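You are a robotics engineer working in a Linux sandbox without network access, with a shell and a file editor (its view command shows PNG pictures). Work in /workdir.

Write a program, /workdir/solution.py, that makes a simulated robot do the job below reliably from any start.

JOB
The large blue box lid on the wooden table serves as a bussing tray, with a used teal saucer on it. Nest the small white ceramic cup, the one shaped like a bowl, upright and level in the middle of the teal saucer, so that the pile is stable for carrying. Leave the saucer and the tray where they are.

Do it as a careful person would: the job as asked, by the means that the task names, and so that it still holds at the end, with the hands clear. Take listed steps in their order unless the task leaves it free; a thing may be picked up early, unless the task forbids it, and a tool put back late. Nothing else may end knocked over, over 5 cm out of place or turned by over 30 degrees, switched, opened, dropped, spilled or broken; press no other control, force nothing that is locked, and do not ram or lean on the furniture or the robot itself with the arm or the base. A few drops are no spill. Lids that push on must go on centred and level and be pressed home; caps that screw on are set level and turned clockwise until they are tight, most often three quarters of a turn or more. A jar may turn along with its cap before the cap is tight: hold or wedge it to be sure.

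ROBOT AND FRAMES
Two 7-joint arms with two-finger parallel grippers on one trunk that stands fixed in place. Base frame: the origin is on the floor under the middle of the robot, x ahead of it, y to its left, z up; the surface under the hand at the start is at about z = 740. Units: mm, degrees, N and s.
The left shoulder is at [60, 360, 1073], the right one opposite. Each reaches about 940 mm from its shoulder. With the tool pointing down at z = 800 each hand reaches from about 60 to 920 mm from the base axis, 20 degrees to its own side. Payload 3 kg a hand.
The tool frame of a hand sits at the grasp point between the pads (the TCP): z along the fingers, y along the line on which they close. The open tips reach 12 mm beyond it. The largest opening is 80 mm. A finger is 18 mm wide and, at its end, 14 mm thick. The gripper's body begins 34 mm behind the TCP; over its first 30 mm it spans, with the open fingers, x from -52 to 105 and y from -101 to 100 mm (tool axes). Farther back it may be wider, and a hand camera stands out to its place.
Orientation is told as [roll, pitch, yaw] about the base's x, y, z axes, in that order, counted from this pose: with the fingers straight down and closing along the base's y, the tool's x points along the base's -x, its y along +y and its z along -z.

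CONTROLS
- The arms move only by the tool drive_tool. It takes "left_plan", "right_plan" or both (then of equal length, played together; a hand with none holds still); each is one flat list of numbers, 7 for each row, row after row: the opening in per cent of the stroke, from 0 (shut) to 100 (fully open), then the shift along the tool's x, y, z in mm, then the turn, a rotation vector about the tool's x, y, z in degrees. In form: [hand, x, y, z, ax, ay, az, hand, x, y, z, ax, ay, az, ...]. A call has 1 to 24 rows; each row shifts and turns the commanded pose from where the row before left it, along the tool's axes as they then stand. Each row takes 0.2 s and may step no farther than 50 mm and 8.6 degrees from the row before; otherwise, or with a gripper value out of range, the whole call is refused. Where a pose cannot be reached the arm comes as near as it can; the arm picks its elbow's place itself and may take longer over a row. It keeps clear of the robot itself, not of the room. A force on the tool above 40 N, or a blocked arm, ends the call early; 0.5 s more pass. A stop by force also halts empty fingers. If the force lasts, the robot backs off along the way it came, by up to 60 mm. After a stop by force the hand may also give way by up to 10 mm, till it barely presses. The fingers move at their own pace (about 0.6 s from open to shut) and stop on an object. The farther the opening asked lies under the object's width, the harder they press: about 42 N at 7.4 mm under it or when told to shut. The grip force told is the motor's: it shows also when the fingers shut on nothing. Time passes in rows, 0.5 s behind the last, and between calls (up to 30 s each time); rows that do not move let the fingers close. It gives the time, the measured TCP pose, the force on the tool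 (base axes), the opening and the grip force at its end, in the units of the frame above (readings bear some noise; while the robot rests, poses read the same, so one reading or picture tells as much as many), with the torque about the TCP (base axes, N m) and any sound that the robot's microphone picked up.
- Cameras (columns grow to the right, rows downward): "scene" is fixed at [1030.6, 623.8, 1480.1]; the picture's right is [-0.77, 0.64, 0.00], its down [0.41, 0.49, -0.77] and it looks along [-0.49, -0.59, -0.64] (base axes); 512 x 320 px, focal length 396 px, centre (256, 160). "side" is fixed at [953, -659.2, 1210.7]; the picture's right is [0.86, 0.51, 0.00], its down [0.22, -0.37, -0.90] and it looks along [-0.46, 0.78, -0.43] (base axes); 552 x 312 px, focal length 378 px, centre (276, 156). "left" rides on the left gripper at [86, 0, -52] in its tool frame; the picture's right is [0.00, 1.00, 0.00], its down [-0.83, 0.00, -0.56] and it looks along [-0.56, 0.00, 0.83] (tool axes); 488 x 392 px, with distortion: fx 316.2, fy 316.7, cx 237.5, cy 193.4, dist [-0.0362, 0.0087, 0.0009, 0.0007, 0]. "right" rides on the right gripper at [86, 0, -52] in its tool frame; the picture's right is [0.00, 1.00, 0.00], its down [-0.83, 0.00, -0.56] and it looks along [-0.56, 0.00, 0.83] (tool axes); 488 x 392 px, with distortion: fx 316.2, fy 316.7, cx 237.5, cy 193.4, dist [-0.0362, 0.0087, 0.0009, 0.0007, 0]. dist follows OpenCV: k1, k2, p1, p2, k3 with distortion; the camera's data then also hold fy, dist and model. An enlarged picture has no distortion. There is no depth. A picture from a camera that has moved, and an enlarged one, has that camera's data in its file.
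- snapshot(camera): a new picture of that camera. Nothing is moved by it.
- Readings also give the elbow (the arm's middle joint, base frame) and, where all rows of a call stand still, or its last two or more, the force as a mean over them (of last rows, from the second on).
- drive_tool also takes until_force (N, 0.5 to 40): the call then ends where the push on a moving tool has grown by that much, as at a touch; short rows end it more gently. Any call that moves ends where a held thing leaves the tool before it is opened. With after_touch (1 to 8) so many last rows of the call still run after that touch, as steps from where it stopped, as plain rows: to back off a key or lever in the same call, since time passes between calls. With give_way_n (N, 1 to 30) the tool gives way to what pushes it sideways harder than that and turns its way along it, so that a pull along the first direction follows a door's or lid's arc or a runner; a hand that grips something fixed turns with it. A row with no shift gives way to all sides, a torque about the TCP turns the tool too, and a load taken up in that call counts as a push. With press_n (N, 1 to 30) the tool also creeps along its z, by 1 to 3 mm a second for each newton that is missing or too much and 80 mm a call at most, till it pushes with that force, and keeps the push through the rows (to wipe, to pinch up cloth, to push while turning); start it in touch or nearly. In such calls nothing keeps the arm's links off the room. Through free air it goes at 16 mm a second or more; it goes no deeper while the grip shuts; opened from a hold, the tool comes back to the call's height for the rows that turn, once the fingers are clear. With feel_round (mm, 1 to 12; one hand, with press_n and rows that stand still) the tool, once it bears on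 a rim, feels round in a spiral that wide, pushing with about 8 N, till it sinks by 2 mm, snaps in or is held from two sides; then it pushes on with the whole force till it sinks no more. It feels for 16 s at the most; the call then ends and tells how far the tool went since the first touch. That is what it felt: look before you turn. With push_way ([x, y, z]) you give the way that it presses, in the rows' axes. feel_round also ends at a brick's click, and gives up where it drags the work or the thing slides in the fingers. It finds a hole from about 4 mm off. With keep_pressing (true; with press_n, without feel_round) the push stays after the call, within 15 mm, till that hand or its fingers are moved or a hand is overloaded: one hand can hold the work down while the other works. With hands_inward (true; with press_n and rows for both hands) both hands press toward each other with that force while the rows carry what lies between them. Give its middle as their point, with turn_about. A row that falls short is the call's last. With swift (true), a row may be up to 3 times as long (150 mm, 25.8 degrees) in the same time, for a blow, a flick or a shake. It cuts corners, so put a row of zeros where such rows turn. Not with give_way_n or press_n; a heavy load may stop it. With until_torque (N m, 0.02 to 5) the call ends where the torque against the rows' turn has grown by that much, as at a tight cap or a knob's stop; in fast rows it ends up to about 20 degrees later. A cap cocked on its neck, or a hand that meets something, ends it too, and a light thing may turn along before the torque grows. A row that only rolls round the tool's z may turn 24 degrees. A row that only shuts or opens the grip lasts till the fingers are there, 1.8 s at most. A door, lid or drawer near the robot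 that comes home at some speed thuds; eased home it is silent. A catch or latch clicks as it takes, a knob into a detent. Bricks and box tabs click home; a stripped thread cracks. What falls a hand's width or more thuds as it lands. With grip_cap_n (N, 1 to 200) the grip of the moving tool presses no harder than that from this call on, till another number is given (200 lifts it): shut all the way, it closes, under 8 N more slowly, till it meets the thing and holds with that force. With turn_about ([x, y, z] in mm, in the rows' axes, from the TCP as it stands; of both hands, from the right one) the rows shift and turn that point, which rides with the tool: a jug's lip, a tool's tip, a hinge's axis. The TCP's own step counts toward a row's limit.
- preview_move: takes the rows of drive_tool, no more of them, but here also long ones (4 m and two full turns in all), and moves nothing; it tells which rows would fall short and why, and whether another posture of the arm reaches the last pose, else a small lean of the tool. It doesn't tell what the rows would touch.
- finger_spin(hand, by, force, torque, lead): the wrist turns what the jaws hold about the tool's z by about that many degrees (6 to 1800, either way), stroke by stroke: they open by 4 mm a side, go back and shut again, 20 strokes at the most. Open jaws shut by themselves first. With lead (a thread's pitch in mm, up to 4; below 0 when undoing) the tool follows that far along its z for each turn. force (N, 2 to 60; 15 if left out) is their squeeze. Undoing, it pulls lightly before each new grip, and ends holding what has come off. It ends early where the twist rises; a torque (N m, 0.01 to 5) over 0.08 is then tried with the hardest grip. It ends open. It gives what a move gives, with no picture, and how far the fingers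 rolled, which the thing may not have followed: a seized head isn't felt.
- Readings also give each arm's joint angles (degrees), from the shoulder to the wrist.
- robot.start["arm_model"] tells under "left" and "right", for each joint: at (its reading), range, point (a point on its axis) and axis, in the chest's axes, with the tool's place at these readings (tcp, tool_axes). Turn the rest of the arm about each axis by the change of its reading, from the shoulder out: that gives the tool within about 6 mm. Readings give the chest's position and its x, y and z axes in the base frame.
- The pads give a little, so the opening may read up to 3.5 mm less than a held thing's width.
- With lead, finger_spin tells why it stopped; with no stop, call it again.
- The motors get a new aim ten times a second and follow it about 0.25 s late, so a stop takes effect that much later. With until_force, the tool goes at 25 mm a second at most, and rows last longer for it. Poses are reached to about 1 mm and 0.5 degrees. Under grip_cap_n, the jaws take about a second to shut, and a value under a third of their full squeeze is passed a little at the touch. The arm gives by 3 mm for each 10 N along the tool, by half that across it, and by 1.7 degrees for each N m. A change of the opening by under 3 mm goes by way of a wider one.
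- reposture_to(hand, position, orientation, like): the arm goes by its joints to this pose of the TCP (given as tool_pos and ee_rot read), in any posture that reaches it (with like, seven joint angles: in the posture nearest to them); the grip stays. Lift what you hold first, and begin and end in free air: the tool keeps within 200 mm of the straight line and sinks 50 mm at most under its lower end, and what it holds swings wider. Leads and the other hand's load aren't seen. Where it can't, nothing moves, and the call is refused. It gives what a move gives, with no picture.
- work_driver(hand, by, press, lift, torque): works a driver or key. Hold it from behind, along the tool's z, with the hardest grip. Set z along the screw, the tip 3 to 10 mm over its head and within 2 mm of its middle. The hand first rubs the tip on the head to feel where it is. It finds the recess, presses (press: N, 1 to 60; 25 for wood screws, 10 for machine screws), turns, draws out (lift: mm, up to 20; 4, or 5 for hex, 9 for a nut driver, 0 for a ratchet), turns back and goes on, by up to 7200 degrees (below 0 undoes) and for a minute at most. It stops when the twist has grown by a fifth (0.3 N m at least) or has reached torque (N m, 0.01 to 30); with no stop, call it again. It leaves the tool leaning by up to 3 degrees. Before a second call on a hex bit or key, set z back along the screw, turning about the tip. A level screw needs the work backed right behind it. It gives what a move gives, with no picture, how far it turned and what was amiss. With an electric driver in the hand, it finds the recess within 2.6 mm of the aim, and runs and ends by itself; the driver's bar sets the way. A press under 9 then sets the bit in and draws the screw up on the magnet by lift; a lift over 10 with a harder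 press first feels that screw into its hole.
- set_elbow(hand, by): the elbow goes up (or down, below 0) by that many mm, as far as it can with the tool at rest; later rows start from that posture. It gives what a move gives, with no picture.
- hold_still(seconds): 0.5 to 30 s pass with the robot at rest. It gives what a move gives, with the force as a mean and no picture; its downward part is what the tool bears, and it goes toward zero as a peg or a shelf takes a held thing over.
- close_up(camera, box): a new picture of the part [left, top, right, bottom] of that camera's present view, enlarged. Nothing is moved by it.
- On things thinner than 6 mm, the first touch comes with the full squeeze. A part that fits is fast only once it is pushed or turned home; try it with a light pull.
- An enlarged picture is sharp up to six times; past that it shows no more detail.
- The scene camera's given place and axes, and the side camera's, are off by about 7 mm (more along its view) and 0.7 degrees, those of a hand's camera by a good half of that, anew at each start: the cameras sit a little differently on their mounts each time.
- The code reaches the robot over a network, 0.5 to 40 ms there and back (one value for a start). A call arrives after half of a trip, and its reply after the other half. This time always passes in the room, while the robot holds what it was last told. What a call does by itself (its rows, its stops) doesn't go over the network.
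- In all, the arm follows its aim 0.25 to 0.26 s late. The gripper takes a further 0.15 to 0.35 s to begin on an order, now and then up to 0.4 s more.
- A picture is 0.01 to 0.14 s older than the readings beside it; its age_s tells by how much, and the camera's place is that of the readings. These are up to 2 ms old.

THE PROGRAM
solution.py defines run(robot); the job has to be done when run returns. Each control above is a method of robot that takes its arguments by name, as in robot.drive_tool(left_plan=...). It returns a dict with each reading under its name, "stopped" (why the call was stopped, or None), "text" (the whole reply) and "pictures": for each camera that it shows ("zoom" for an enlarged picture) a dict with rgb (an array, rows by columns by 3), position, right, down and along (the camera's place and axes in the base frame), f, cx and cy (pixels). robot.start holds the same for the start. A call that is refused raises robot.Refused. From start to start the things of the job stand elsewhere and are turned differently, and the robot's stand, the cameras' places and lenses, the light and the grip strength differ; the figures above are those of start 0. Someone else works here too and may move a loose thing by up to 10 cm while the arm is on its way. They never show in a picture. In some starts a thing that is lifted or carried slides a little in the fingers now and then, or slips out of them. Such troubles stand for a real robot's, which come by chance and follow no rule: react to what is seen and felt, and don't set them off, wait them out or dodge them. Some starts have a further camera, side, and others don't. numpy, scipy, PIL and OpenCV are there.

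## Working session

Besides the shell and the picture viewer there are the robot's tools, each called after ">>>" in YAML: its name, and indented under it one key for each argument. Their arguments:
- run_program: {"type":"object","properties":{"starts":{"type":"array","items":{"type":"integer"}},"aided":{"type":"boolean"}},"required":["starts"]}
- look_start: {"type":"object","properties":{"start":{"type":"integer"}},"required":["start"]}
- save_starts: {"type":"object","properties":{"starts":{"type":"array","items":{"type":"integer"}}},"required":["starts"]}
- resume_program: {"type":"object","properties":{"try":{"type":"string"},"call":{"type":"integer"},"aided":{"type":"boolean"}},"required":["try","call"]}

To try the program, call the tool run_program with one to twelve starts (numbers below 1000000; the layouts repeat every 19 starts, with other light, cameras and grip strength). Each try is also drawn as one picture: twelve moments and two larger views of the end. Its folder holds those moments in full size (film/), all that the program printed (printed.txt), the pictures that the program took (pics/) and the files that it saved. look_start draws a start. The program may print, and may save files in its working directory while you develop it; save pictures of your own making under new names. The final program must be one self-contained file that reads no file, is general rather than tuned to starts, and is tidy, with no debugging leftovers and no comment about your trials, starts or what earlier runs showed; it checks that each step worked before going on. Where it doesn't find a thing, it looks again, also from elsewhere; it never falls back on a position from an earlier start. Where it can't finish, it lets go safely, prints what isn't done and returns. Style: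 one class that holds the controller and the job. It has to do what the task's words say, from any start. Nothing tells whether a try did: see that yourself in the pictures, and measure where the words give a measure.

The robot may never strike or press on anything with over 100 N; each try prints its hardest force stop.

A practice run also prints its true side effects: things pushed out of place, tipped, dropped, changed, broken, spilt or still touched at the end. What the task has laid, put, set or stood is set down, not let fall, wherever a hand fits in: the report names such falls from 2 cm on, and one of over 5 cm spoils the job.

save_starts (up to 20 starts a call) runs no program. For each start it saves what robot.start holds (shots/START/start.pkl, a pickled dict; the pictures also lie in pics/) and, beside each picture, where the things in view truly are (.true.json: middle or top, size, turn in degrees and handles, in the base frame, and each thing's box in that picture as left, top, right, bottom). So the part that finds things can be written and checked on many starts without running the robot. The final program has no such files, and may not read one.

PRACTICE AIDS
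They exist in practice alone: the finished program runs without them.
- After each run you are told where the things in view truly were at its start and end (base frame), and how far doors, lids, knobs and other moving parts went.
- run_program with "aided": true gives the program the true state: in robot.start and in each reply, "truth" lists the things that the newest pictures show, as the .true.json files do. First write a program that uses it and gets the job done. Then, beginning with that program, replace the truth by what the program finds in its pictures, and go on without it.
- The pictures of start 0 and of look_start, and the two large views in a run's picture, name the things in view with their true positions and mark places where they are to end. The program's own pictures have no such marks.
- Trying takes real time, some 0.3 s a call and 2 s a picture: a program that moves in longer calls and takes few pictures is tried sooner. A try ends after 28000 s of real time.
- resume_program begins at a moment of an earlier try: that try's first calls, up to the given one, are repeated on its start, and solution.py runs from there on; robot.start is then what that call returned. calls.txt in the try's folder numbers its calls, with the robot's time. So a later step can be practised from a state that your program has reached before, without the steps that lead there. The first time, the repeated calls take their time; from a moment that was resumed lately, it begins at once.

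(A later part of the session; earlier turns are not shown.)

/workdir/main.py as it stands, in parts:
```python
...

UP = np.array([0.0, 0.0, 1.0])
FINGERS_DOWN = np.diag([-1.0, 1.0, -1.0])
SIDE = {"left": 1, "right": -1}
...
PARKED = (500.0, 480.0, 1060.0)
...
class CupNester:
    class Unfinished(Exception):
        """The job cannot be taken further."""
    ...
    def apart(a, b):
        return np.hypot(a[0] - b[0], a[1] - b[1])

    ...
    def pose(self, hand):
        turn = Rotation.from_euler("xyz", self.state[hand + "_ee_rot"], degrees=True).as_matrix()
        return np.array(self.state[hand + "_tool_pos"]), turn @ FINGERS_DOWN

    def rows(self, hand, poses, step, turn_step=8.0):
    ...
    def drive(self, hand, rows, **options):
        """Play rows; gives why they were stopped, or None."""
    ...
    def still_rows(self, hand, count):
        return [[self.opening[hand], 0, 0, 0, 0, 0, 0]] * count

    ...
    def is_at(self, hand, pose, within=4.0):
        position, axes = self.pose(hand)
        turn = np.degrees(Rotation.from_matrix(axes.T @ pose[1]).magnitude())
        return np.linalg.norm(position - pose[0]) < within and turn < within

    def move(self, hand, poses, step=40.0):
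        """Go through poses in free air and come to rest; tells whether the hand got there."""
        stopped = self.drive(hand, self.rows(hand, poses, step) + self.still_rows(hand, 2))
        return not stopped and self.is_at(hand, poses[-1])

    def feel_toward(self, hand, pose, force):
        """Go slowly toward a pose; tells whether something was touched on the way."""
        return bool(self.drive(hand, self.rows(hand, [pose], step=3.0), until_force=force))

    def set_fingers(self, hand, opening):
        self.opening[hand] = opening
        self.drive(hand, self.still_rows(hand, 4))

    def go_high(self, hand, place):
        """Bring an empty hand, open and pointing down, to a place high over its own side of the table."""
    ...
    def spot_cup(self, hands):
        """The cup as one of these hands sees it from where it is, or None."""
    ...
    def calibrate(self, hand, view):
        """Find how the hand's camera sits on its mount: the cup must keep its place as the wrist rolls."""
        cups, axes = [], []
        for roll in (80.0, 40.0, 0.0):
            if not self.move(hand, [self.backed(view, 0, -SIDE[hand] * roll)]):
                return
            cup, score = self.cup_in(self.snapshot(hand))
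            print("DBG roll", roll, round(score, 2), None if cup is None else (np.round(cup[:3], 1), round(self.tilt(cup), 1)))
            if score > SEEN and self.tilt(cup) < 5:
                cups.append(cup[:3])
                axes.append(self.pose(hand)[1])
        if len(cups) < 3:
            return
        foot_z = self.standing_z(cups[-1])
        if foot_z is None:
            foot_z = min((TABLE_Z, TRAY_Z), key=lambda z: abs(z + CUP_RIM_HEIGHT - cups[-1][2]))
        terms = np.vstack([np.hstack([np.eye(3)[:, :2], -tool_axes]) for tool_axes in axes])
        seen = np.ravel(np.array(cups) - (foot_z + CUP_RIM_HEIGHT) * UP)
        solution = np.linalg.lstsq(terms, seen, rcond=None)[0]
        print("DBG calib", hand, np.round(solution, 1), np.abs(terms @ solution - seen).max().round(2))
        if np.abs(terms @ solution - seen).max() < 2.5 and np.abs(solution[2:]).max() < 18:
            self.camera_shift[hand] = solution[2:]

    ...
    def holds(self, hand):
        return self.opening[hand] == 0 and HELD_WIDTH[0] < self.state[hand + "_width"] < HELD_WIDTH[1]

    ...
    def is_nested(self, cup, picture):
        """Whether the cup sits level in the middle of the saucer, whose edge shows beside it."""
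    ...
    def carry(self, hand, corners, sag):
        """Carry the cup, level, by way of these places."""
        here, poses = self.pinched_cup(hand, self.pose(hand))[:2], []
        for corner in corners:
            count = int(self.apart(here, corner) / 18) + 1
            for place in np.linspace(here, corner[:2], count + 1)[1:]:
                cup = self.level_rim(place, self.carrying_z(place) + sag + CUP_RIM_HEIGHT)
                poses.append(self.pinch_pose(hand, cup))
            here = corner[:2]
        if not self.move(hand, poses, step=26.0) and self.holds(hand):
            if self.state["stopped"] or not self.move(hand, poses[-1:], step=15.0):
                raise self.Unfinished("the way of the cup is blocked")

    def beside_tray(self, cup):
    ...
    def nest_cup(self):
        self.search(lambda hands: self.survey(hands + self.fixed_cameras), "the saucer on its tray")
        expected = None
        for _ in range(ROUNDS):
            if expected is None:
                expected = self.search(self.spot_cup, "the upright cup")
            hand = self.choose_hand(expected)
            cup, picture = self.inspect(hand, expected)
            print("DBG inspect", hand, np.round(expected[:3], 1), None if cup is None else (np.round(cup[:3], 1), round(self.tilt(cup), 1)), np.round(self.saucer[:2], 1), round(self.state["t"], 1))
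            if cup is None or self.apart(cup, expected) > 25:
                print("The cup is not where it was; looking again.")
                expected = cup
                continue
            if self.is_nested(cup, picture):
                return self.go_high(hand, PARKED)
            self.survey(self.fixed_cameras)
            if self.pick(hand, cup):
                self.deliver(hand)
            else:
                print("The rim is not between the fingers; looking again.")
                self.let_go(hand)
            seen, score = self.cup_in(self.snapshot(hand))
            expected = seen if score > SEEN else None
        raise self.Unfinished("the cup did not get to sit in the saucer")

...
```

>>> run_program:
  starts: [3,2]

```text
start 3: the program ran to its end; ended at 77 s after 65 calls; force stops 0; side effects: none; picture: runs/007_start3/film.png
truly, at the start (base frame, mm): dip dish middle [763.0, 349.0, 765.0], turned -167.0 degrees; trinket dish middle [800.0, -200.0, 789.0], turned -90.0 degrees; box lid middle [800.0, -200.0, 758.0], turned -90.0 degrees; top turn clip middle [950.0, -156.0, 757.0], turned to 0.0 degrees (shut 0.0, open 90.0)
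truly, at the end (base frame, mm): dip dish middle [801.0, -200.0, 806.0], turned 154.0 degrees; trinket dish middle [801.0, -200.0, 789.0], turned -90.0 degrees
truly, parts that move: top turn clip turns from 0 (shut) to 90 (open) degrees: 0 at the start, 0 to 0 on the way, 0 at the end; cream candle key slides from 0 (shut) to 2 (open) mm: -0 at the start, -0 to -0 on the way, -0 at the end; green candle key slides from 0 (shut) to 2 (open) mm: -0 at the start, -0 to -0 on the way, -0 at the end; left framing table drawer slides from 0 (shut) to 685 (open) mm: 0 at the start, 0 to 0 on the way, 0 at the end; right turn clip turns from 0 (shut) to 90 (open) degrees: 0 at the start, 0 to 0 on the way, 0 at the end; walnut frame easel leg turns from 0 (shut) to 32 (open) degrees: -0 at the start, -0 to -0 on the way, -0 at the end; left turn clip turns from 0 (shut) to 90 (open) degrees: 0 at the start, 0 to 0 on the way, 0 at the end; bottom turn clip turns from 0 (shut) to 90 (open) degrees: 0 at the start, 0 to 0 on the way, 0 at the end
DBG roll 80.0 0.96 (array([761.1, 346.6, 790.1]), np.float64(1.0))
DBG roll 40.0 0.98 (array([760.8, 347.8, 789.8]), np.float64(1.3))
DBG roll 0.0 0.99 (array([760.3, 349.6, 789.1]), np.float64(1.6))
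DBG calib left [ 7.627e+02  3.487e+02 -7.000e-01  2.200e+00  1.100e+00] 0.49
DBG inspect left [761.  347.  791.2] (array([762.7, 348.8, 788.5]), np.float64(1.6)) [ 795.4 -201.9] 11.9
DBG open 1.0 [-0.1  0.7  0.4] [-0.4 -0.2 -1. ]
DBG held 1.0 [-0.3  0.1  1.2] 1.1 2.8
DBG held 1.0 [-0.3  0.3  1.5] 1.0 2.8
DBG roll 80.0 0.93 (array([798.5,  55.1, 788.9]), np.float64(0.6))
DBG roll 40.0 0.95 (array([799.5,  56.2, 788.6]), np.float64(0.5))
DBG roll 0.0 0.98 (array([799.2,  57.9, 788.6]), np.float64(1.0))
DBG calib right [ 7.972e+02  5.680e+01 -2.000e-01  2.200e+00 -6.000e-01] 0.42
DBG inspect right [797.8  56.2 788.8] (array([797.2,  56.9, 788.8]), np.float64(1.0)) [ 795.4 -201.9] 48.2
DBG open 0.68 [ 0.6 -0.6 -0.5] [-0.8  0.1  0.5]
DBG held 0.94 [-0.   0.1 -0.7] 0.4 2.5
DBG held 0.97 [-0. -0.  0.] 0.2 2.5
DBG held 1.0 [-0.   0.3 -0.4] 0.0 2.5
DBG hover 0.45 [ 799.5 -200.6  799.1] [ 794.7 -202.5  824.7]
DBG inspect right [ 800.5 -199.9  830.3] (array([ 800.5, -199.9,  830.2]), np.float64(0.9)) [ 799.5 -200.6] 71.5
DBG crescent 0.32 [ 800.3 -200.8  799.9] [ 800.9 -199.3  781.2]
The cup is 0.9 mm from the saucer's middle and tilts 0.9 degrees.
Done: the cup is nested in the saucer.

start 2: the program ran to its end; ended at 134 s after 100 calls; force stops 0; side effects: none; picture: runs/007_start2/film.png
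truly, at the start (base frame, mm): dip dish middle [827.0, 325.0, 765.0], turned -93.0 degrees; trinket dish middle [750.0, -200.0, 789.0], turned -90.0 degrees; box lid middle [750.0, -200.0, 758.0], turned -90.0 degrees; top turn clip middle [900.0, -156.0, 757.0], turned to 0.0 degrees (shut 0.0, open 90.0); cream candle key middle [899.0, 270.0, 760.0], slid to -0.0 (shut 0.0, open 2.0); top rail middle [980.0, -400.0, 957.0], turned 78.0 degrees
truly, at the end (base frame, mm): dip dish middle [751.0, -200.0, 806.0], turned -128.0 degrees; trinket dish middle [750.0, -200.0, 789.0], turned -90.0 degrees
truly, parts that move: top turn clip turns from 0 (shut) to 90 (open) degrees: 0 at the start, 0 to 0 on the way, 0 at the end; cream candle key slides from 0 (shut) to 2 (open) mm: -0 at the start, -0 to -0 on the way, -0 at the end; green candle key slides from 0 (shut) to 2 (open) mm: -0 at the start, -0 to -0 on the way, -0 at the end; left framing table drawer slides from 0 (shut) to 685 (open) mm: 0 at the start, 0 to 0 on the way, 0 at the end; hour hand turns from 0 (shut) to 360 (open) degrees: -0 at the start, -0 to -0 on the way, -0 at the end; right turn clip turns from 0 (shut) to 90 (open) degrees: 0 at the start, 0 to 0 on the way, 0 at the end; walnut frame easel leg turns from 0 (shut) to 32 (open) degrees: -0 at the start, -0 to -0 on the way, -0 at the end; left turn clip turns from 0 (shut) to 90 (open) degrees: 0 at the start, 0 to 0 on the way, 0 at the end
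DBG roll 80.0 0.96 (array([829.8, 326.5, 786.8]), np.float64(0.8))
DBG roll 40.0 0.99 (array([829.9, 325.2, 787.4]), np.float64(0.7))
DBG roll 0.0 1.0 (array([829.6, 323.4, 787.8]), np.float64(0.3))
DBG calib left [827.4 325.    1.4  -1.9  -2.1] 0.49
DBG inspect left [827.9 327.5 785.9] (array([827.4, 324.8, 789.4]), np.float64(0.4)) [ 749.8 -199.1] 17.9
DBG open 0.99 [-0.   0.3 -0.1] [-1.4 -1.1  0.9]
DBG held 1.0 [ 0.3  0.8 -1.4] 0.7 2.5
DBG held 0.57 [ 2.   1.5 -6.3] 1.1 2.7
DBG roll 80.0 0.92 (array([765. ,  63.8, 785.1]), np.float64(1.0))
DBG roll 40.0 0.92 (array([760.8,  65.3, 785. ]), np.float64(0.9))
DBG roll 0.0 0.96 (array([757. ,  63.8, 784.7]), np.float64(0.4))
DBG calib right [760.2  58.6   6.   -1.1  -4.7] 0.49
DBG inspect right [760.7  58.7 789.2] (array([760.2,  58.7, 789.4]), np.float64(0.5)) [ 749.8 -199.1] 53.8
DBG open 0.11 [ 3.2  2.8 -2.1] [ 1.   1.1 -0.7]
The rim is not between the fingers; looking again.
DBG inspect left [798.6 124.5 788.9] (array([799.4, 124.3, 789.2]), np.float64(0.5)) [ 749.8 -199.1] 75.1
DBG open 0.99 [ 0.4  0.  -0. ] [ 1.  -0.3  0.4]
DBG held 1.0 [ 0.6  1.3 -0.8] 1.0 2.7
DBG held 1.0 [ 0.8  1.3 -0.8] 1.0 2.7
DBG inspect right [758.4  55.8 789.4] (array([757.8,  55.4, 789.6]), np.float64(0.5)) [ 749.8 -199.1] 103.9
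DBG open 0.64 [ 0.2 -0.3  0. ] [ 0.1 -1.1 -0.1]
DBG held 0.98 [-0.4  0.4  0.3] 0.1 3.6
DBG held 1.0 [-0.2  0.6 -0.6] 0.4 2.8
DBG held 0.99 [-0.2  0.8  0. ] 0.7 2.8
DBG hover 0.51 [ 750.4 -201.   798.9] [ 748.9 -199.3  826. ]
DBG inspect right [ 750.5 -200.1  830.7] (array([ 750.5, -200.1,  830.7]), np.float64(0.7)) [ 750.4 -201. ] 128.4
DBG crescent 0.33 [ 750.4 -200.7  799.8] [ 751.1 -200.3  781.7]
The cup is 0.6 mm from the saucer's middle and tilts 0.7 degrees.
Done: the cup is nested in the saucer.
```

View /workdir/runs/007_start2/film.png

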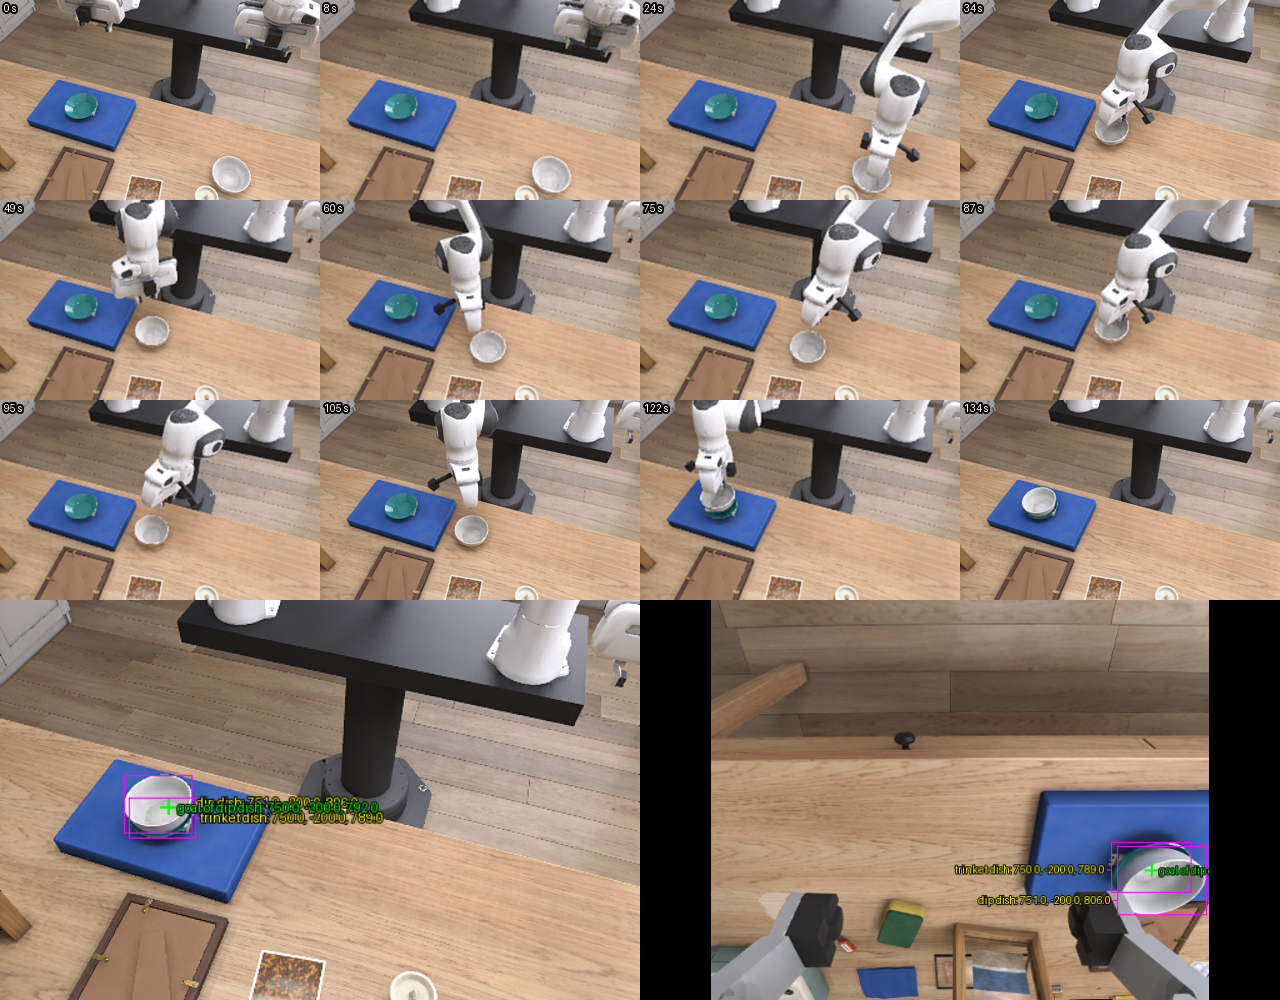

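```bash
cd /workdir && cut -c1-170 runs/007_start2/calls.txt | head -110; ls runs/007_start2/pics | grep png | tr '\n' ' '
```

```text
1 0.1 s snapshot
2 0.1 s snapshot
3 0.2 s snapshot
4 0.3 s snapshot
5 1.1 s snapshot
6 1.2 s snapshot
7 4.7 s close_up
8 7.6 s drive_tool
9 9.9 s drive_tool
10 10.0 s snapshot
11 15.3 s drive_tool
12 15.3 s snapshot
13 17.9 s drive_tool
14 17.9 s snapshot
15 18.4 s snapshot
16 18.9 s snapshot
17 19.0 s snapshot
18 19.6 s preview_move
19 21.3 s drive_tool
20 24.1 s drive_tool
21 24.8 s drive_tool
22 24.8 s snapshot
23 26.9 s drive_tool
24 28.4 s drive_tool
25 28.5 s snapshot
26 33.6 s drive_tool
27 33.6 s snapshot
28 33.8 s snapshot
29 33.8 s snapshot
30 36.1 s drive_tool
31 37.8 s drive_tool
32 40.0 s drive_tool
33 40.0 s snapshot
34 44.9 s drive_tool
35 48.9 s drive_tool
36 48.9 s snapshot
37 51.3 s drive_tool
38 51.3 s snapshot
39 53.8 s drive_tool
40 53.9 s snapshot
41 54.6 s snapshot
42 55.0 s snapshot
43 55.1 s snapshot
44 55.5 s preview_move
45 57.2 s drive_tool
46 60.1 s drive_tool
47 60.9 s drive_tool
48 60.9 s snapshot
49 62.4 s drive_tool
50 64.7 s drive_tool
51 64.8 s snapshot
52 69.9 s drive_tool
53 71.4 s reposture_to
54 75.1 s drive_tool
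55 75.2 s snapshot
56 75.6 s snapshot
57 75.7 s snapshot
58 76.0 s preview_move
59 77.7 s drive_tool
60 80.7 s drive_tool
61 81.4 s drive_tool
62 81.4 s snapshot
63 83.3 s drive_tool
64 84.8 s drive_tool
65 84.8 s snapshot
66 87.3 s drive_tool
67 87.3 s snapshot
68 87.5 s snapshot
69 87.6 s snapshot
70 90.5 s drive_tool
71 92.4 s drive_tool
72 94.8 s drive_tool
73 94.8 s snapshot
74 99.8 s drive_tool
75 103.9 s drive_tool
76 104.0 s snapshot
77 104.5 s snapshot
78 104.6 s snapshot
79 105.1 s preview_move
80 106.8 s drive_tool
81 109.6 s drive_tool
82 110.3 s drive_tool
83 110.3 s snapshot
84 112.2 s drive_tool
85 113.7 s drive_tool
86 113.8 s snapshot
87 114.0 s snapshot
88 114.0 s snapshot
89 117.0 s drive_tool
90 117.0 s snapshot
91 119.5 s drive_tool
92 119.6 s snapshot
93 119.8 s snapshot
94 121.6 s drive_tool
95 124.4 s drive_tool
96 126.1 s drive_tool
97 128.4 s drive_tool
98 128.5 s snapshot
99 129.1 s snapshot
100 133.9 s drive_tool
000_left.png 000_right.png 000_scene.png 000_side.png 001_left.png 002_right.png 003_scene.png 004_side.png 005_left.png 006_right.png 007_zoom.png 011_left.png 014_left.png 016_left.png 017_left.png 018_scene.png 019_side.png 025_left.png 028_left.png 031_left.png 032_scene.png 033_side.png 038_left.png 042_right.png 044_right.png 046_right.png 047_right.png 049_scene.png 050_side.png 056_right.png 059_right.png 065_left.png 066_scene.png 067_side.png 073_left.png 076_left.png 079_left.png 080_scene.png 081_side.png 086_left.png 090_right.png 091_scene.png 092_side.png 098_right.png 101_right.png 102_scene.png 103_side.png 105_right.png 107_right.png 108_right.png 115_right.png 116_right.png 
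```

```bash
cd /workdir && python - <<'EOF'
s=open('main.py').read()
def rep(a,b):
    global s
    assert s.count(a)==1,(s.count(a),a)
    s=s.replace(a,b)
s=s.replace('print("DBG ','DBG("')
rep('''UP = np.array([0.0, 0.0, 1.0])
''','''def DBG(*a): print(*[str(x).replace("np.float64","").replace("array","") for x in a], file=open("dbg.txt", "a"))
UP = np.array([0.0, 0.0, 1.0])
''')
rep('''            if self.is_nested(cup, picture):
                return self.go_high(hand, PARKED)
''','''            if self.is_nested(cup, picture):
                self.go_high(hand, (cup[0] - 170, SIDE[hand] * cup[1], PARKED[2]))
                expected = self.spot_cup([hand])
                DBG("last", expected)
                if expected is not None and self.apart(expected, cup) < 12:
                    return
                continue
''')
rep('''        return not stopped and self.is_at(hand, poses[-1])
''','''        if stopped or not self.is_at(hand, poses[-1]): DBG("move failed", hand, stopped, np.round(poses[-1][0]), np.round(self.pose(hand)[0] - poses[-1][0], 1), np.degrees(Rotation.from_matrix(self.pose(hand)[1].T @ poses[-1][1]).magnitude()).round(1), self.state[hand + "_joint angles"], self.state["t"], self.state["text"][:300])
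        return not stopped and self.is_at(hand, poses[-1])
''')
rep('''        return bool(self.drive(hand, self.rows(hand, [pose], step=3.0), until_force=force))''','''        stopped = self.drive(hand, self.rows(hand, [pose], step=3.0), until_force=force)
        DBG("feel", stopped, np.round(self.pose(hand)[0] - pose[0], 1), self.state[hand + "_ft_force"])
        return bool(stopped)''')
open('main.py','w').write(s)
EOF
cp main.py solution.py; python -c "import solution"
```

```text
(no output)
```

>>> run_program:
  starts: [0,1,7,8,11,13]

```text
start 0: the program ran to its end; ended at 102 s after 85 calls; force stops 0; side effects: none; picture: runs/008_start0/film.png
truly, at the start (base frame, mm): dip dish middle [660.0, 356.0, 765.0], turned -140.0 degrees; trinket dish middle [750.0, -200.0, 789.0], turned -90.0 degrees; box lid middle [750.0, -200.0, 758.0], turned -90.0 degrees; cream candle key middle [899.0, 270.0, 760.0], slid to -0.0 (shut 0.0, open 2.0); flameless candle middle [930.0, 270.0, 791.0], turned -90.0 degrees; flameless candle middle [950.0, 380.0, 806.0], turned -90.0 degrees; green candle key middle [919.0, 380.0, 760.0], slid to -0.0 (shut 0.0, open 2.0); top rail middle [980.0, -400.0, 957.0], turned 78.0 degrees; top turn clip middle [900.0, -156.0, 757.0], turned to 0.0 degrees (shut 0.0, open 90.0)
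truly, at the end (base frame, mm): dip dish middle [749.0, -199.0, 806.0], turned 180.0 degrees; trinket dish middle [749.0, -199.0, 789.0], turned -90.0 degrees; box lid middle [750.0, -200.0, 758.0], turned -90.0 degrees; top turn clip middle [900.0, -156.0, 757.0], turned to 0.0 degrees (shut 0.0, open 90.0)
truly, parts that move: cream candle key slides from 0 (shut) to 2 (open) mm: -0 at the start, -0 to -0 on the way, -0 at the end; green candle key slides from 0 (shut) to 2 (open) mm: -0 at the start, -0 to -0 on the way, -0 at the end; top turn clip turns from 0 (shut) to 90 (open) degrees: 0 at the start, 0 to 0 on the way, 0 at the end; minute hand turns from 0 (shut) to 360 (open) degrees: 0 at the start, 0 to 0 on the way, 0 at the end; hour hand turns from 0 (shut) to 360 (open) degrees: -0 at the start, -0 to -0 on the way, -0 at the end; left framing table drawer slides from 0 (shut) to 685 (open) mm: 0 at the start, 0 to 0 on the way, 0 at the end; right turn clip turns from 0 (shut) to 90 (open) degrees: 0 at the start, 0 to 0 on the way, 0 at the end; walnut frame easel leg turns from 0 (shut) to 32 (open) degrees: -0 at the start, -0 to -0 on the way, -0 at the end
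The cup slid in the fingers; standing it down for a new hold.
The cup is 0.4 mm from the saucer's middle and tilts 0.8 degrees.
Done: the cup is nested in the saucer.

start 1: the program ran to its end; ended at 47 s after 43 calls; force stops 0; side effects: none; picture: runs/008_start1/film.png
truly, at the start (base frame, mm): dip dish middle [760.0, 120.0, 765.0], turned 108.0 degrees; trinket dish middle [750.0, -200.0, 789.0], turned -90.0 degrees; box lid middle [750.0, -200.0, 758.0], turned -90.0 degrees; cream candle key middle [899.0, 270.0, 760.0], slid to -0.0 (shut 0.0, open 2.0); flameless candle middle [930.0, 270.0, 791.0], turned -90.0 degrees; flameless candle middle [950.0, 380.0, 806.0], turned -90.0 degrees; green candle key middle [920.0, 380.0, 760.0], slid to -0.0 (shut 0.0, open 2.0); top rail middle [980.0, -400.0, 957.0], turned 78.0 degrees
truly, at the end (base frame, mm): dip dish middle [749.0, -200.0, 806.0], turned 78.0 degrees; trinket dish middle [749.0, -200.0, 789.0], turned -90.0 degrees; box lid middle [750.0, -200.0, 758.0], turned -90.0 degrees; top turn clip middle [900.0, -156.0, 757.0], turned to 0.0 degrees (shut 0.0, open 90.0)
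truly, parts that move: cream candle key slides from 0 (shut) to 2 (open) mm: -0 at the start, -0 to -0 on the way, -0 at the end; green candle key slides from 0 (shut) to 2 (open) mm: -0 at the start, -0 to -0 on the way, -0 at the end; right turn clip turns from 0 (shut) to 90 (open) degrees: 0 at the start, 0 to 0 on the way, 0 at the end; top turn clip turns from 0 (shut) to 90 (open) degrees: 0 at the start, 0 to 0 on the way, 0 at the end; walnut frame easel leg turns from 0 (shut) to 32 (open) degrees: -0 at the start, -0 to -0 on the way, -0 at the end; left framing table drawer slides from 0 (shut) to 685 (open) mm: 0 at the start, 0 to 0 on the way, 0 at the end; left turn clip turns from 0 (shut) to 90 (open) degrees: 0 at the start, 0 to 0 on the way, 0 at the end; bottom turn clip turns from 0 (shut) to 90 (open) degrees: 0 at the start, 0 to 0 on the way, 0 at the end
The cup is 0.8 mm from the saucer's middle and tilts 1.2 degrees.
Done: the cup is nested in the saucer.

start 7: the program ran to its end; ended at 49 s after 43 calls; force stops 0; side effects: none; picture: runs/008_start7/film.png
truly, at the start (base frame, mm): dip dish middle [732.0, 146.0, 765.0], turned -132.0 degrees; trinket dish middle [750.0, -250.0, 789.0], turned -90.0 degrees; box lid middle [750.0, -250.0, 758.0], turned -90.0 degrees; cream candle key middle [899.0, 220.0, 760.0], slid to -0.0 (shut 0.0, open 2.0); flameless candle middle [930.0, 220.0, 791.0], turned -90.0 degrees; flameless candle middle [950.0, 330.0, 806.0], turned -90.0 degrees
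truly, at the end (base frame, mm): dip dish middle [750.0, -250.0, 806.0], turned -158.0 degrees; trinket dish middle [750.0, -250.0, 789.0], turned -90.0 degrees; box lid middle [750.0, -250.0, 758.0], turned -90.0 degrees; top turn clip middle [900.0, -206.0, 757.0], turned to 0.0 degrees (shut 0.0, open 90.0)
truly, parts that move: cream candle key slides from 0 (shut) to 2 (open) mm: -0 at the start, -0 to -0 on the way, -0 at the end; green candle key slides from 0 (shut) to 2 (open) mm: -0 at the start, -0 to -0 on the way, -0 at the end; right turn clip turns from 0 (shut) to 90 (open) degrees: 0 at the start, 0 to 0 on the way, 0 at the end; left framing table drawer slides from 0 (shut) to 685 (open) mm: 0 at the start, 0 to 0 on the way, 0 at the end; top turn clip turns from 0 (shut) to 90 (open) degrees: 0 at the start, 0 to 0 on the way, 0 at the end; walnut frame easel leg turns from 0 (shut) to 32 (open) degrees: -0 at the start, -0 to -0 on the way, -0 at the end; bottom turn clip turns from 0 (shut) to 90 (open) degrees: 0 at the start, 0 to 0 on the way, 0 at the end
The cup is 0.7 mm from the saucer's middle and tilts 0.2 degrees.
Done: the cup is nested in the saucer.

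start 8: the program ran to its end; ended at 44 s after 42 calls; force stops 0; side effects: none; picture: runs/008_start8/film.png
truly, at the start (base frame, mm): dip dish middle [738.0, 61.0, 765.0], turned -143.0 degrees; trinket dish middle [700.0, -200.0, 789.0], turned -90.0 degrees; box lid middle [700.0, -200.0, 758.0], turned -90.0 degrees; top rail middle [930.0, -400.0, 957.0], turned 78.0 degrees; glazed beach photo middle [930.0, -400.0, 853.0], turned 78.0 degrees; cream candle key middle [849.0, 270.0, 760.0], slid to -0.0 (shut 0.0, open 2.0); floating frame middle [930.0, -400.0, 854.0], turned 78.0 degrees; flameless candle middle [880.0, 270.0, 791.0], turned -90.0 degrees; top turn clip middle [850.0, -156.0, 757.0], turned to 0.0 degrees (shut 0.0, open 90.0); flameless candle middle [900.0, 380.0, 806.0], turned -90.0 degrees
truly, at the end (base frame, mm): dip dish middle [700.0, -200.0, 806.0], turned -153.0 degrees; trinket dish middle [700.0, -200.0, 789.0], turned -91.0 degrees; box lid middle [700.0, -200.0, 758.0], turned -90.0 degrees; top turn clip middle [850.0, -156.0, 757.0], turned to 0.0 degrees (shut 0.0, open 90.0)
truly, parts that move: cream candle key slides from 0 (shut) to 2 (open) mm: -0 at the start, -0 to -0 on the way, -0 at the end; top turn clip turns from 0 (shut) to 90 (open) degrees: 0 at the start, 0 to 0 on the way, 0 at the end; right turn clip turns from 0 (shut) to 90 (open) degrees: 0 at the start, 0 to 0 on the way, 0 at the end; walnut frame easel leg turns from 0 (shut) to 32 (open) degrees: -0 at the start, -0 to -0 on the way, -0 at the end; left turn clip turns from 0 (shut) to 90 (open) degrees: 0 at the start, 0 to 0 on the way, 0 at the end; bottom turn clip turns from 0 (shut) to 90 (open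) degrees: 0 at the start, 0 to 0 on the way, 0 at the end; left framing table drawer slides from 0 (shut) to 685 (open) mm: 0 at the start, 0 to 0 on the way, 0 at the end; green candle key slides from 0 (shut) to 2 (open) mm: -0 at the start, -0 to -0 on the way, -0 at the end
The cup is 0.7 mm from the saucer's middle and tilts 0.1 degrees.
Done: the cup is nested in the saucer.

start 11: the program ran to its end; ended at 51 s after 43 calls; force stops 0; side effects: none; picture: runs/008_start11/film.png
truly, at the start (base frame, mm): dip dish middle [596.0, 262.0, 765.0], turned -175.0 degrees; trinket dish middle [700.0, -200.0, 789.0], turned -90.0 degrees; box lid middle [700.0, -200.0, 758.0], turned -90.0 degrees
truly, at the end (base frame, mm): dip dish middle [700.0, -199.0, 806.0], turned 153.0 degrees; trinket dish middle [700.0, -199.0, 789.0], turned -90.0 degrees; box lid middle [700.0, -200.0, 758.0], turned -90.0 degrees; top turn clip middle [850.0, -156.0, 757.0], turned to 0.0 degrees (shut 0.0, open 90.0)
truly, parts that move: cream candle key slides from 0 (shut) to 2 (open) mm: -0 at the start, -0 to -0 on the way, -0 at the end; green candle key slides from 0 (shut) to 2 (open) mm: -0 at the start, -0 to -0 on the way, -0 at the end; left framing table drawer slides from 0 (shut) to 685 (open) mm: 0 at the start, 0 to 0 on the way, 0 at the end; top turn clip turns from 0 (shut) to 90 (open) degrees: 0 at the start, 0 to 0 on the way, 0 at the end; right turn clip turns from 0 (shut) to 90 (open) degrees: 0 at the start, 0 to 0 on the way, 0 at the end; walnut frame easel leg turns from 0 (shut) to 32 (open) degrees: -0 at the start, -0 to -0 on the way, -0 at the end; left turn clip turns from 0 (shut) to 90 (open) degrees: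 0 at the start, 0 to 0 on the way, 0 at the end
The cup is 0.9 mm from the saucer's middle and tilts 1.2 degrees.
Done: the cup is nested in the saucer.

start 13: the program ran to its end; ended at 127 s after 96 calls; force stops 0; side effects: none; picture: runs/008_start13/film.png
truly, at the start (base frame, mm): dip dish middle [850.0, 343.0, 765.0], turned -130.0 degrees; trinket dish middle [800.0, -200.0, 789.0], turned -90.0 degrees; box lid middle [800.0, -200.0, 758.0], turned -90.0 degrees
truly, at the end (base frame, mm): dip dish middle [800.0, -201.0, 806.0], turned -171.0 degrees; trinket dish middle [800.0, -201.0, 789.0], turned -90.0 degrees; box lid middle [800.0, -200.0, 758.0], turned -90.0 degrees; top turn clip middle [950.0, -156.0, 757.0], turned to 0.0 degrees (shut 0.0, open 90.0)
truly, parts that move: cream candle key slides from 0 (shut) to 2 (open) mm: -0 at the start, -0 to -0 on the way, -0 at the end; green candle key slides from 0 (shut) to 2 (open) mm: -0 at the start, -0 to -0 on the way, -0 at the end; left framing table drawer slides from 0 (shut) to 685 (open) mm: 0 at the start, 0 to 0 on the way, 0 at the end; top turn clip turns from 0 (shut) to 90 (open) degrees: 0 at the start, 0 to 0 on the way, 0 at the end; walnut frame easel leg turns from 0 (shut) to 32 (open) degrees: -0 at the start, -0 to -0 on the way, -0 at the end; left turn clip turns from 0 (shut) to 90 (open) degrees: 0 at the start, 0 to 0 on the way, 0 at the end; bottom turn clip turns from 0 (shut) to 90 (open) degrees: 0 at the start, 0 to 0 on the way, 0 at the end; right turn clip turns from 0 (shut) to 90 (open) degrees: 0 at the start, 0 to 0 on the way, 0 at the end
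The cup is not where it was; looking again.
The cup is 0.5 mm from the saucer's middle and tilts 0.3 degrees.
Done: the cup is nested in the saucer.
```

```bash
cd /workdir && for s in 0 13; do echo == $s; cut -c1-330 runs/008_start$s/dbg.txt; done; grep -h "move failed" runs/008_start{1,7,8,11}/dbg.txt | cut -c1-250; grep -h "^open\|^hover\|^crescent" runs/008_start{1,7,8,11}/dbg.txt | cut -c1-100
```

```text
== 0
roll 80.0 0.94 (([664.9, 356.3, 789.5]), (1.3))
roll 40.0 0.98 (([663.7, 352.4, 789.3]), (1.4))
roll 0.0 0.99 (([660.7, 350.5, 789.3]), (1.4))
calib left [ 6.593e+02  3.559e+02  5.400e+00 -1.300e+00 -4.000e-01] 0.41
inspect left [664.2 357.6 788.4] (([659.3, 355.9, 789.4]), (1.3)) [ 749.1 -201.5] 14.2
feel None [-0.1 -0.7  0.1] [-0.9, 0.0, -0.8]
open 1.0 [-0.3  0.7  0.1] [-0.2 -0.7  0. ]
held 0.03 [ 0.1 -0.3 -0.7] 0.4 2.0
feel stopped in row 7 (left hand): the force on the tool changed by as much as was asked; the commanded pose now lies on the row's line, as far along as the tool got [-0.3  0.7 16.4] [-0.4, 0.7, -0.2]
inspect left [659.3 354.2 789.3] (([659.1, 354.4, 789.1]), (1.4)) [ 749.1 -201.5] 32.5
feel None [-0.2 -0.3 -0.4] [-0.1, -1.0, 0.3]
open 0.99 [-0.9  0.9  0.7] [-0.3 -0.3 -0.6]
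held 0.99 [-0.2  0.6  0.5] 1.5 2.5
held 1.0 [-0.   0.5  0.8] 1.4 2.5
feel stopped in row 11 (left hand): the force on the tool changed by as much as was asked; the commanded pose now lies on the row's line, as far along as the tool got [ 0.7 -0.1  7.5] [-0.3, -1.1, 0.1]
roll 80.0 0.91 (([750.7,  53.5, 787.9]), (0.8))
roll 40.0 0.92 (([750.5,  55.5, 788. ]), (0.6))
roll 0.0 0.88 (([749.1,  57.4, 787.7]), (0.9))
calib right [747.4  54.3   1.6   2.7  -1.7] 0.2
inspect right [748.1  53.7 789. ] (([747.4,  54.4, 788.8]), (1.0)) [ 749.1 -201.5] 70.0
feel None [-2.  -0.4 -0.6] [-0.4, -0.4, -0.8]
open 1.0 [ 0.7 -0.5 -0.7] [-1.9 -0.6 -0.6]
held 0.92 [-0.5  0.4  0.9] 0.2 2.4
held 0.91 [ 0.8  0.6 -5.2] 0.9 2.4
held 0.96 [ 0.9  0.6 -4.9] 1.0 2.5
hover 0.48 [ 749.  -200.4  798.6] [ 748.6 -201.7  821.7]
feel stopped in row 9 (right hand): the force on the tool changed by as much as was asked; the commanded pose now lies on the row's line, as far along as the tool got [-0.6 -0.1 14.7] [0.3, 0.5, -1.0]
inspect right [ 748.1 -198.6  830.1] (([ 748.2, -198.9,  830.2]), (0.8)) [ 749.  -200.4] 96.2
crescent 0.32 [ 747.9 -199.1  799.6] [ 747.8 -198.3  781.2]
last [ 7.47367985e+02 -1.98044945e+02  8.31864624e+02 -1.23299106e-02
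  1.53808964e-03]
== 13
roll 80.0 0.95 (([849.6, 343.4, 786.2]), (1.2))
roll 40.0 0.99 (([850.5, 343.8, 786.3]), (1.5))
roll 0.0 0.99 (([851.1, 344. , 786.9]), (1.4))
calib left [ 8.502e+02  3.427e+02 -1.200e+00 -4.000e-01 -2.500e+00] 0.26
inspect left [848.9 341.6 786.9] (([850.1, 342.9, 789.3]), (1.4)) [ 797.3 -205.4] 13.4
feel None [-0.7  0.5  1.6] [-0.6, -0.6, -0.6]
open 1.0 [-0.4  0.6  0.5] [-0.7  0.5  1.7]
held 0.97 [-0.   0.6 -0.9] 1.0 4.8
held 1.0 [ 0.2  0.6 -0.5] 0.8 4.8
feel stopped in row 11 (left hand): the force on the tool changed by as much as was asked; the commanded pose now lies on the row's line, as far along as the tool got [0.  0.6 9. ] [-0.7, 0.3, 0.0]
move failed right None [740.  28. 871.] [-2.9  1.  -4.5] 0.3 [23.4, 50.3, 8.8, 76.5, -9.6, 42.0, -4.8] 45.3 t: 45.3
left_tool_pos: [501.7, 478.0, 1060.7]
left_ee_rot: [0.0, -0.2, -0.2]
left_ft_force: [-0.3, -0.7, -0.3]
left_mean force: [0.01, 0.05, 0.28]
left_wrist_torque: [-0.02, 0.02, -0.01]
left_width: 80.0
left_grip_force: 0.0
left_joint angles: [-23.2, -15.0, 7.9, 136.6, 2.5, 58.1, -17.1]
left_elbow:
move failed right None [740.  28. 871.] [ 2.7 -0.3  4.5] 0.2 [13.2, 52.6, 22.9, 74.6, -24.5, 45.1, -78.2] 48.5 t: 48.5
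left_tool_pos: [501.7, 477.7, 1060.7]
left_ee_rot: [0.0, -0.2, -0.2]
left_ft_force: [0.2, -0.4, -0.6]
left_mean force: [0.02, 0.36, -0.25]
left_wrist_torque: [0.01, 0.02, 0.0]
left_width: 80.0
left_grip_force: 0.1
left_joint angles: [-23.2, -15.0, 7.9, 136.6, 2.5, 58.1, -17.1]
left_elbow: [6
inspect right [801.   62.8 789.7] None [ 797.3 -205.4] 53.2
inspect left [789.6 116.8 788.9] (([791.3, 117.5, 789.2]), (1.3)) [ 797.3 -205.4] 63.3
feel None [ 0.2  1.  -1.3] [0.0, 0.7, 1.5]
open 1.0 [0.  0.4 0.4] [ 0.1  0.9 -1.1]
held 1.0 [-0.3  0.4  1.2] 0.8 4.7
held 1.0 [-0.1  0.6  1.2] 0.8 4.7
feel stopped in row 11 (left hand): the force on the tool changed by as much as was asked; the commanded pose now lies on the row's line, as far along as the tool got [1.2 0.5 7.4] [0.3, -0.1, 0.4]
roll 80.0 0.93 (([801.3,  59.8, 789.6]), (1.1))
roll 40.0 0.94 (([801.8,  62.2, 790. ]), (0.8))
roll 0.0 0.98 (([801.1,  64.8, 790.2]), (0.6))
calib right [7.983e+02 6.230e+01 8.000e-01 3.800e+00 3.000e-01] 0.18
inspect right [798.9  62.  789.6] (([798.3,  62.3, 789.1]), (0.5)) [ 797.3 -205.4] 96.5
feel None [ 1.9 -0.2  0.6] [1.3, -0.1, -0.2]
open 0.71 [ 0.5 -0.6 -0.6] [ 1.9 -0.2  0.6]
held 0.95 [ 0.5 -0.5 -1.4] 0.9 4.8
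held 0.89 [ 0.4 -0.4 -1. ] 0.3 4.8
held 0.9 [ 0.2 -0.1 -0.7] 0.2 4.8
hover 0.42 [ 799.9 -201.   798.8] [ 796.3 -205.1  823.3]
feel stopped in row 11 (right hand): the force on the tool changed by as much as was asked; the commanded pose now lies on the row's line, as far along as the tool got [-0.1  0.8  8.6] [-0.6, 0.3, -2.0]
inspect right [ 799.2 -200.8  830.4] (([ 799.2, -200.8,  830.4]), (0.3)) [ 799.9 -201. ] 121.5
crescent 0.3 [ 798.9 -201.2  799.8] [ 799.1 -200.5  781.4]
last [ 7.98256507e+02 -2.00902911e+02  8.31847585e+02 -1.19626097e-02
  1.67555019e-02]
open 0.76 [ 0.9 -0.5 -0.4] [ 1.8 -0.2 -1.5]
hover 0.4 [ 750.  -202.1  799.7] [ 744.  -209.9  829. ]
crescent 0.31 [ 748.2 -202.4  800. ] [ 749.4 -201.5  781.9]
open 0.57 [-0.9 -2.   0.4] [ 0.4 -1.2  0.9]
hover 0.52 [ 750.2 -250.4  798. ] [ 742.1 -245.8  827.8]
crescent 0.36 [ 749.4 -250.5  799.7] [ 749.8 -250.1  781.1]
open 0.6 [ 1.3 -0.9 -0.8] [-0.4 -0.1 -0.7]
hover 0.44 [ 700.3 -200.9  799.1] [ 699.6 -203.7  827.4]
crescent 0.33 [ 699.5 -200.2  799.9] [ 699.7 -199.6  781.1]
open 0.95 [ 0.9 -1.1 -0.5] [-0.5 -0.   0.9]
hover 0.52 [ 699.9 -199.8  798.8] [ 695.9 -201.2  828.3]
crescent 0.35 [ 699.7 -198.6  800. ] [ 700.2 -197.1  780.9]
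```

View /workdir/runs/008_start13/film.png

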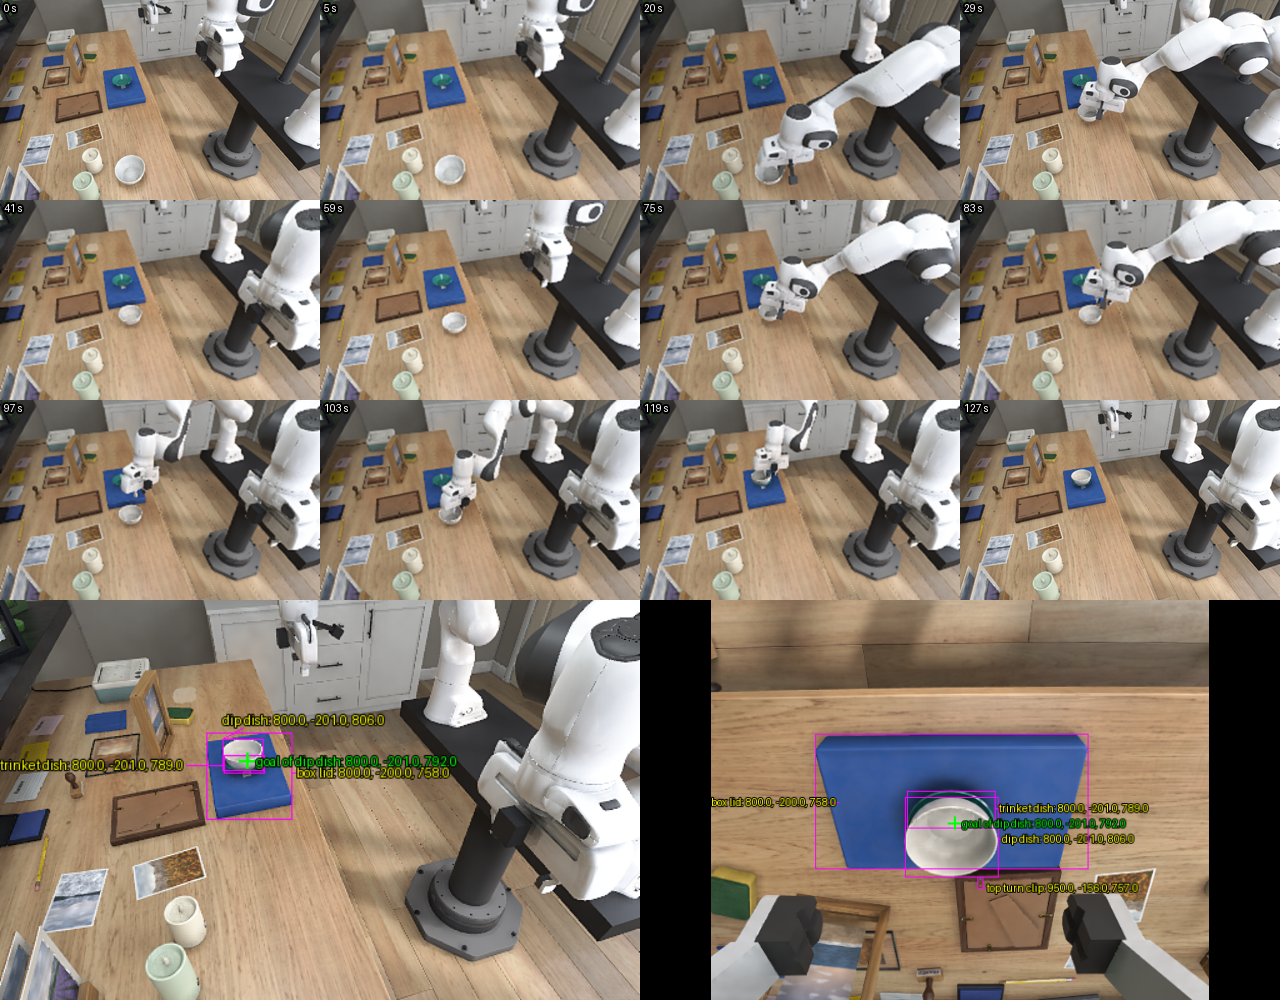

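```bash
cd /workdir && python - <<'EOF'
s=open('main.py').read()
def rep(a,b):
    global s
    assert s.count(a)==1,(s.count(a),a)
    s=s.replace(a,b)
old=s[s.index("    def move(self"):s.index("    def feel_toward(self")]
rep(old,'''    def move(self, hand, poses, step=40.0):
        """Go through poses in free air, settle, and make up what is missing; tells whether the hand got there."""
        for way, rest in ((poses, 2), ([], 5), (poses[-1:], 5)):
            if self.drive(hand, self.rows(hand, way, step) + self.still_rows(hand, rest)):
                DBG("move stopped", hand, self.state["stopped"], np.round(self.pose(hand)[0]))
                return False
            if self.is_at(hand, poses[-1], within=2.0):
                return True
            DBG("move off", hand, len(way), np.round(poses[-1][0]), np.round(self.pose(hand)[0] - poses[-1][0], 1), np.degrees(Rotation.from_matrix(self.pose(hand)[1].T @ poses[-1][1]).magnitude()).round(1), self.state[hand + "_joint angles"], self.state["t"])
        return self.is_at(hand, poses[-1])

''')
rep('''        if not self.move(hand, poses, step=26.0) and self.holds(hand):
            if self.state["stopped"] or not self.move(hand, poses[-1:], step=15.0):
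                raise self.Unfinished("the way of the cup is blocked")
''','''        if not self.move(hand, poses, step=26.0) and self.holds(hand):
            raise self.Unfinished("the way of the cup is blocked")
''')
rep('''DBG("feel", stopped,''','''DBG("feel", stopped and stopped[:70],''')
rep('''DBG("last", expected)''','''DBG("last", None if expected is None else np.round(expected[:3], 1))''')
open('main.py','w').write(s)
EOF
cp main.py solution.py; python -c "import solution"
```

```text
(no output)
```

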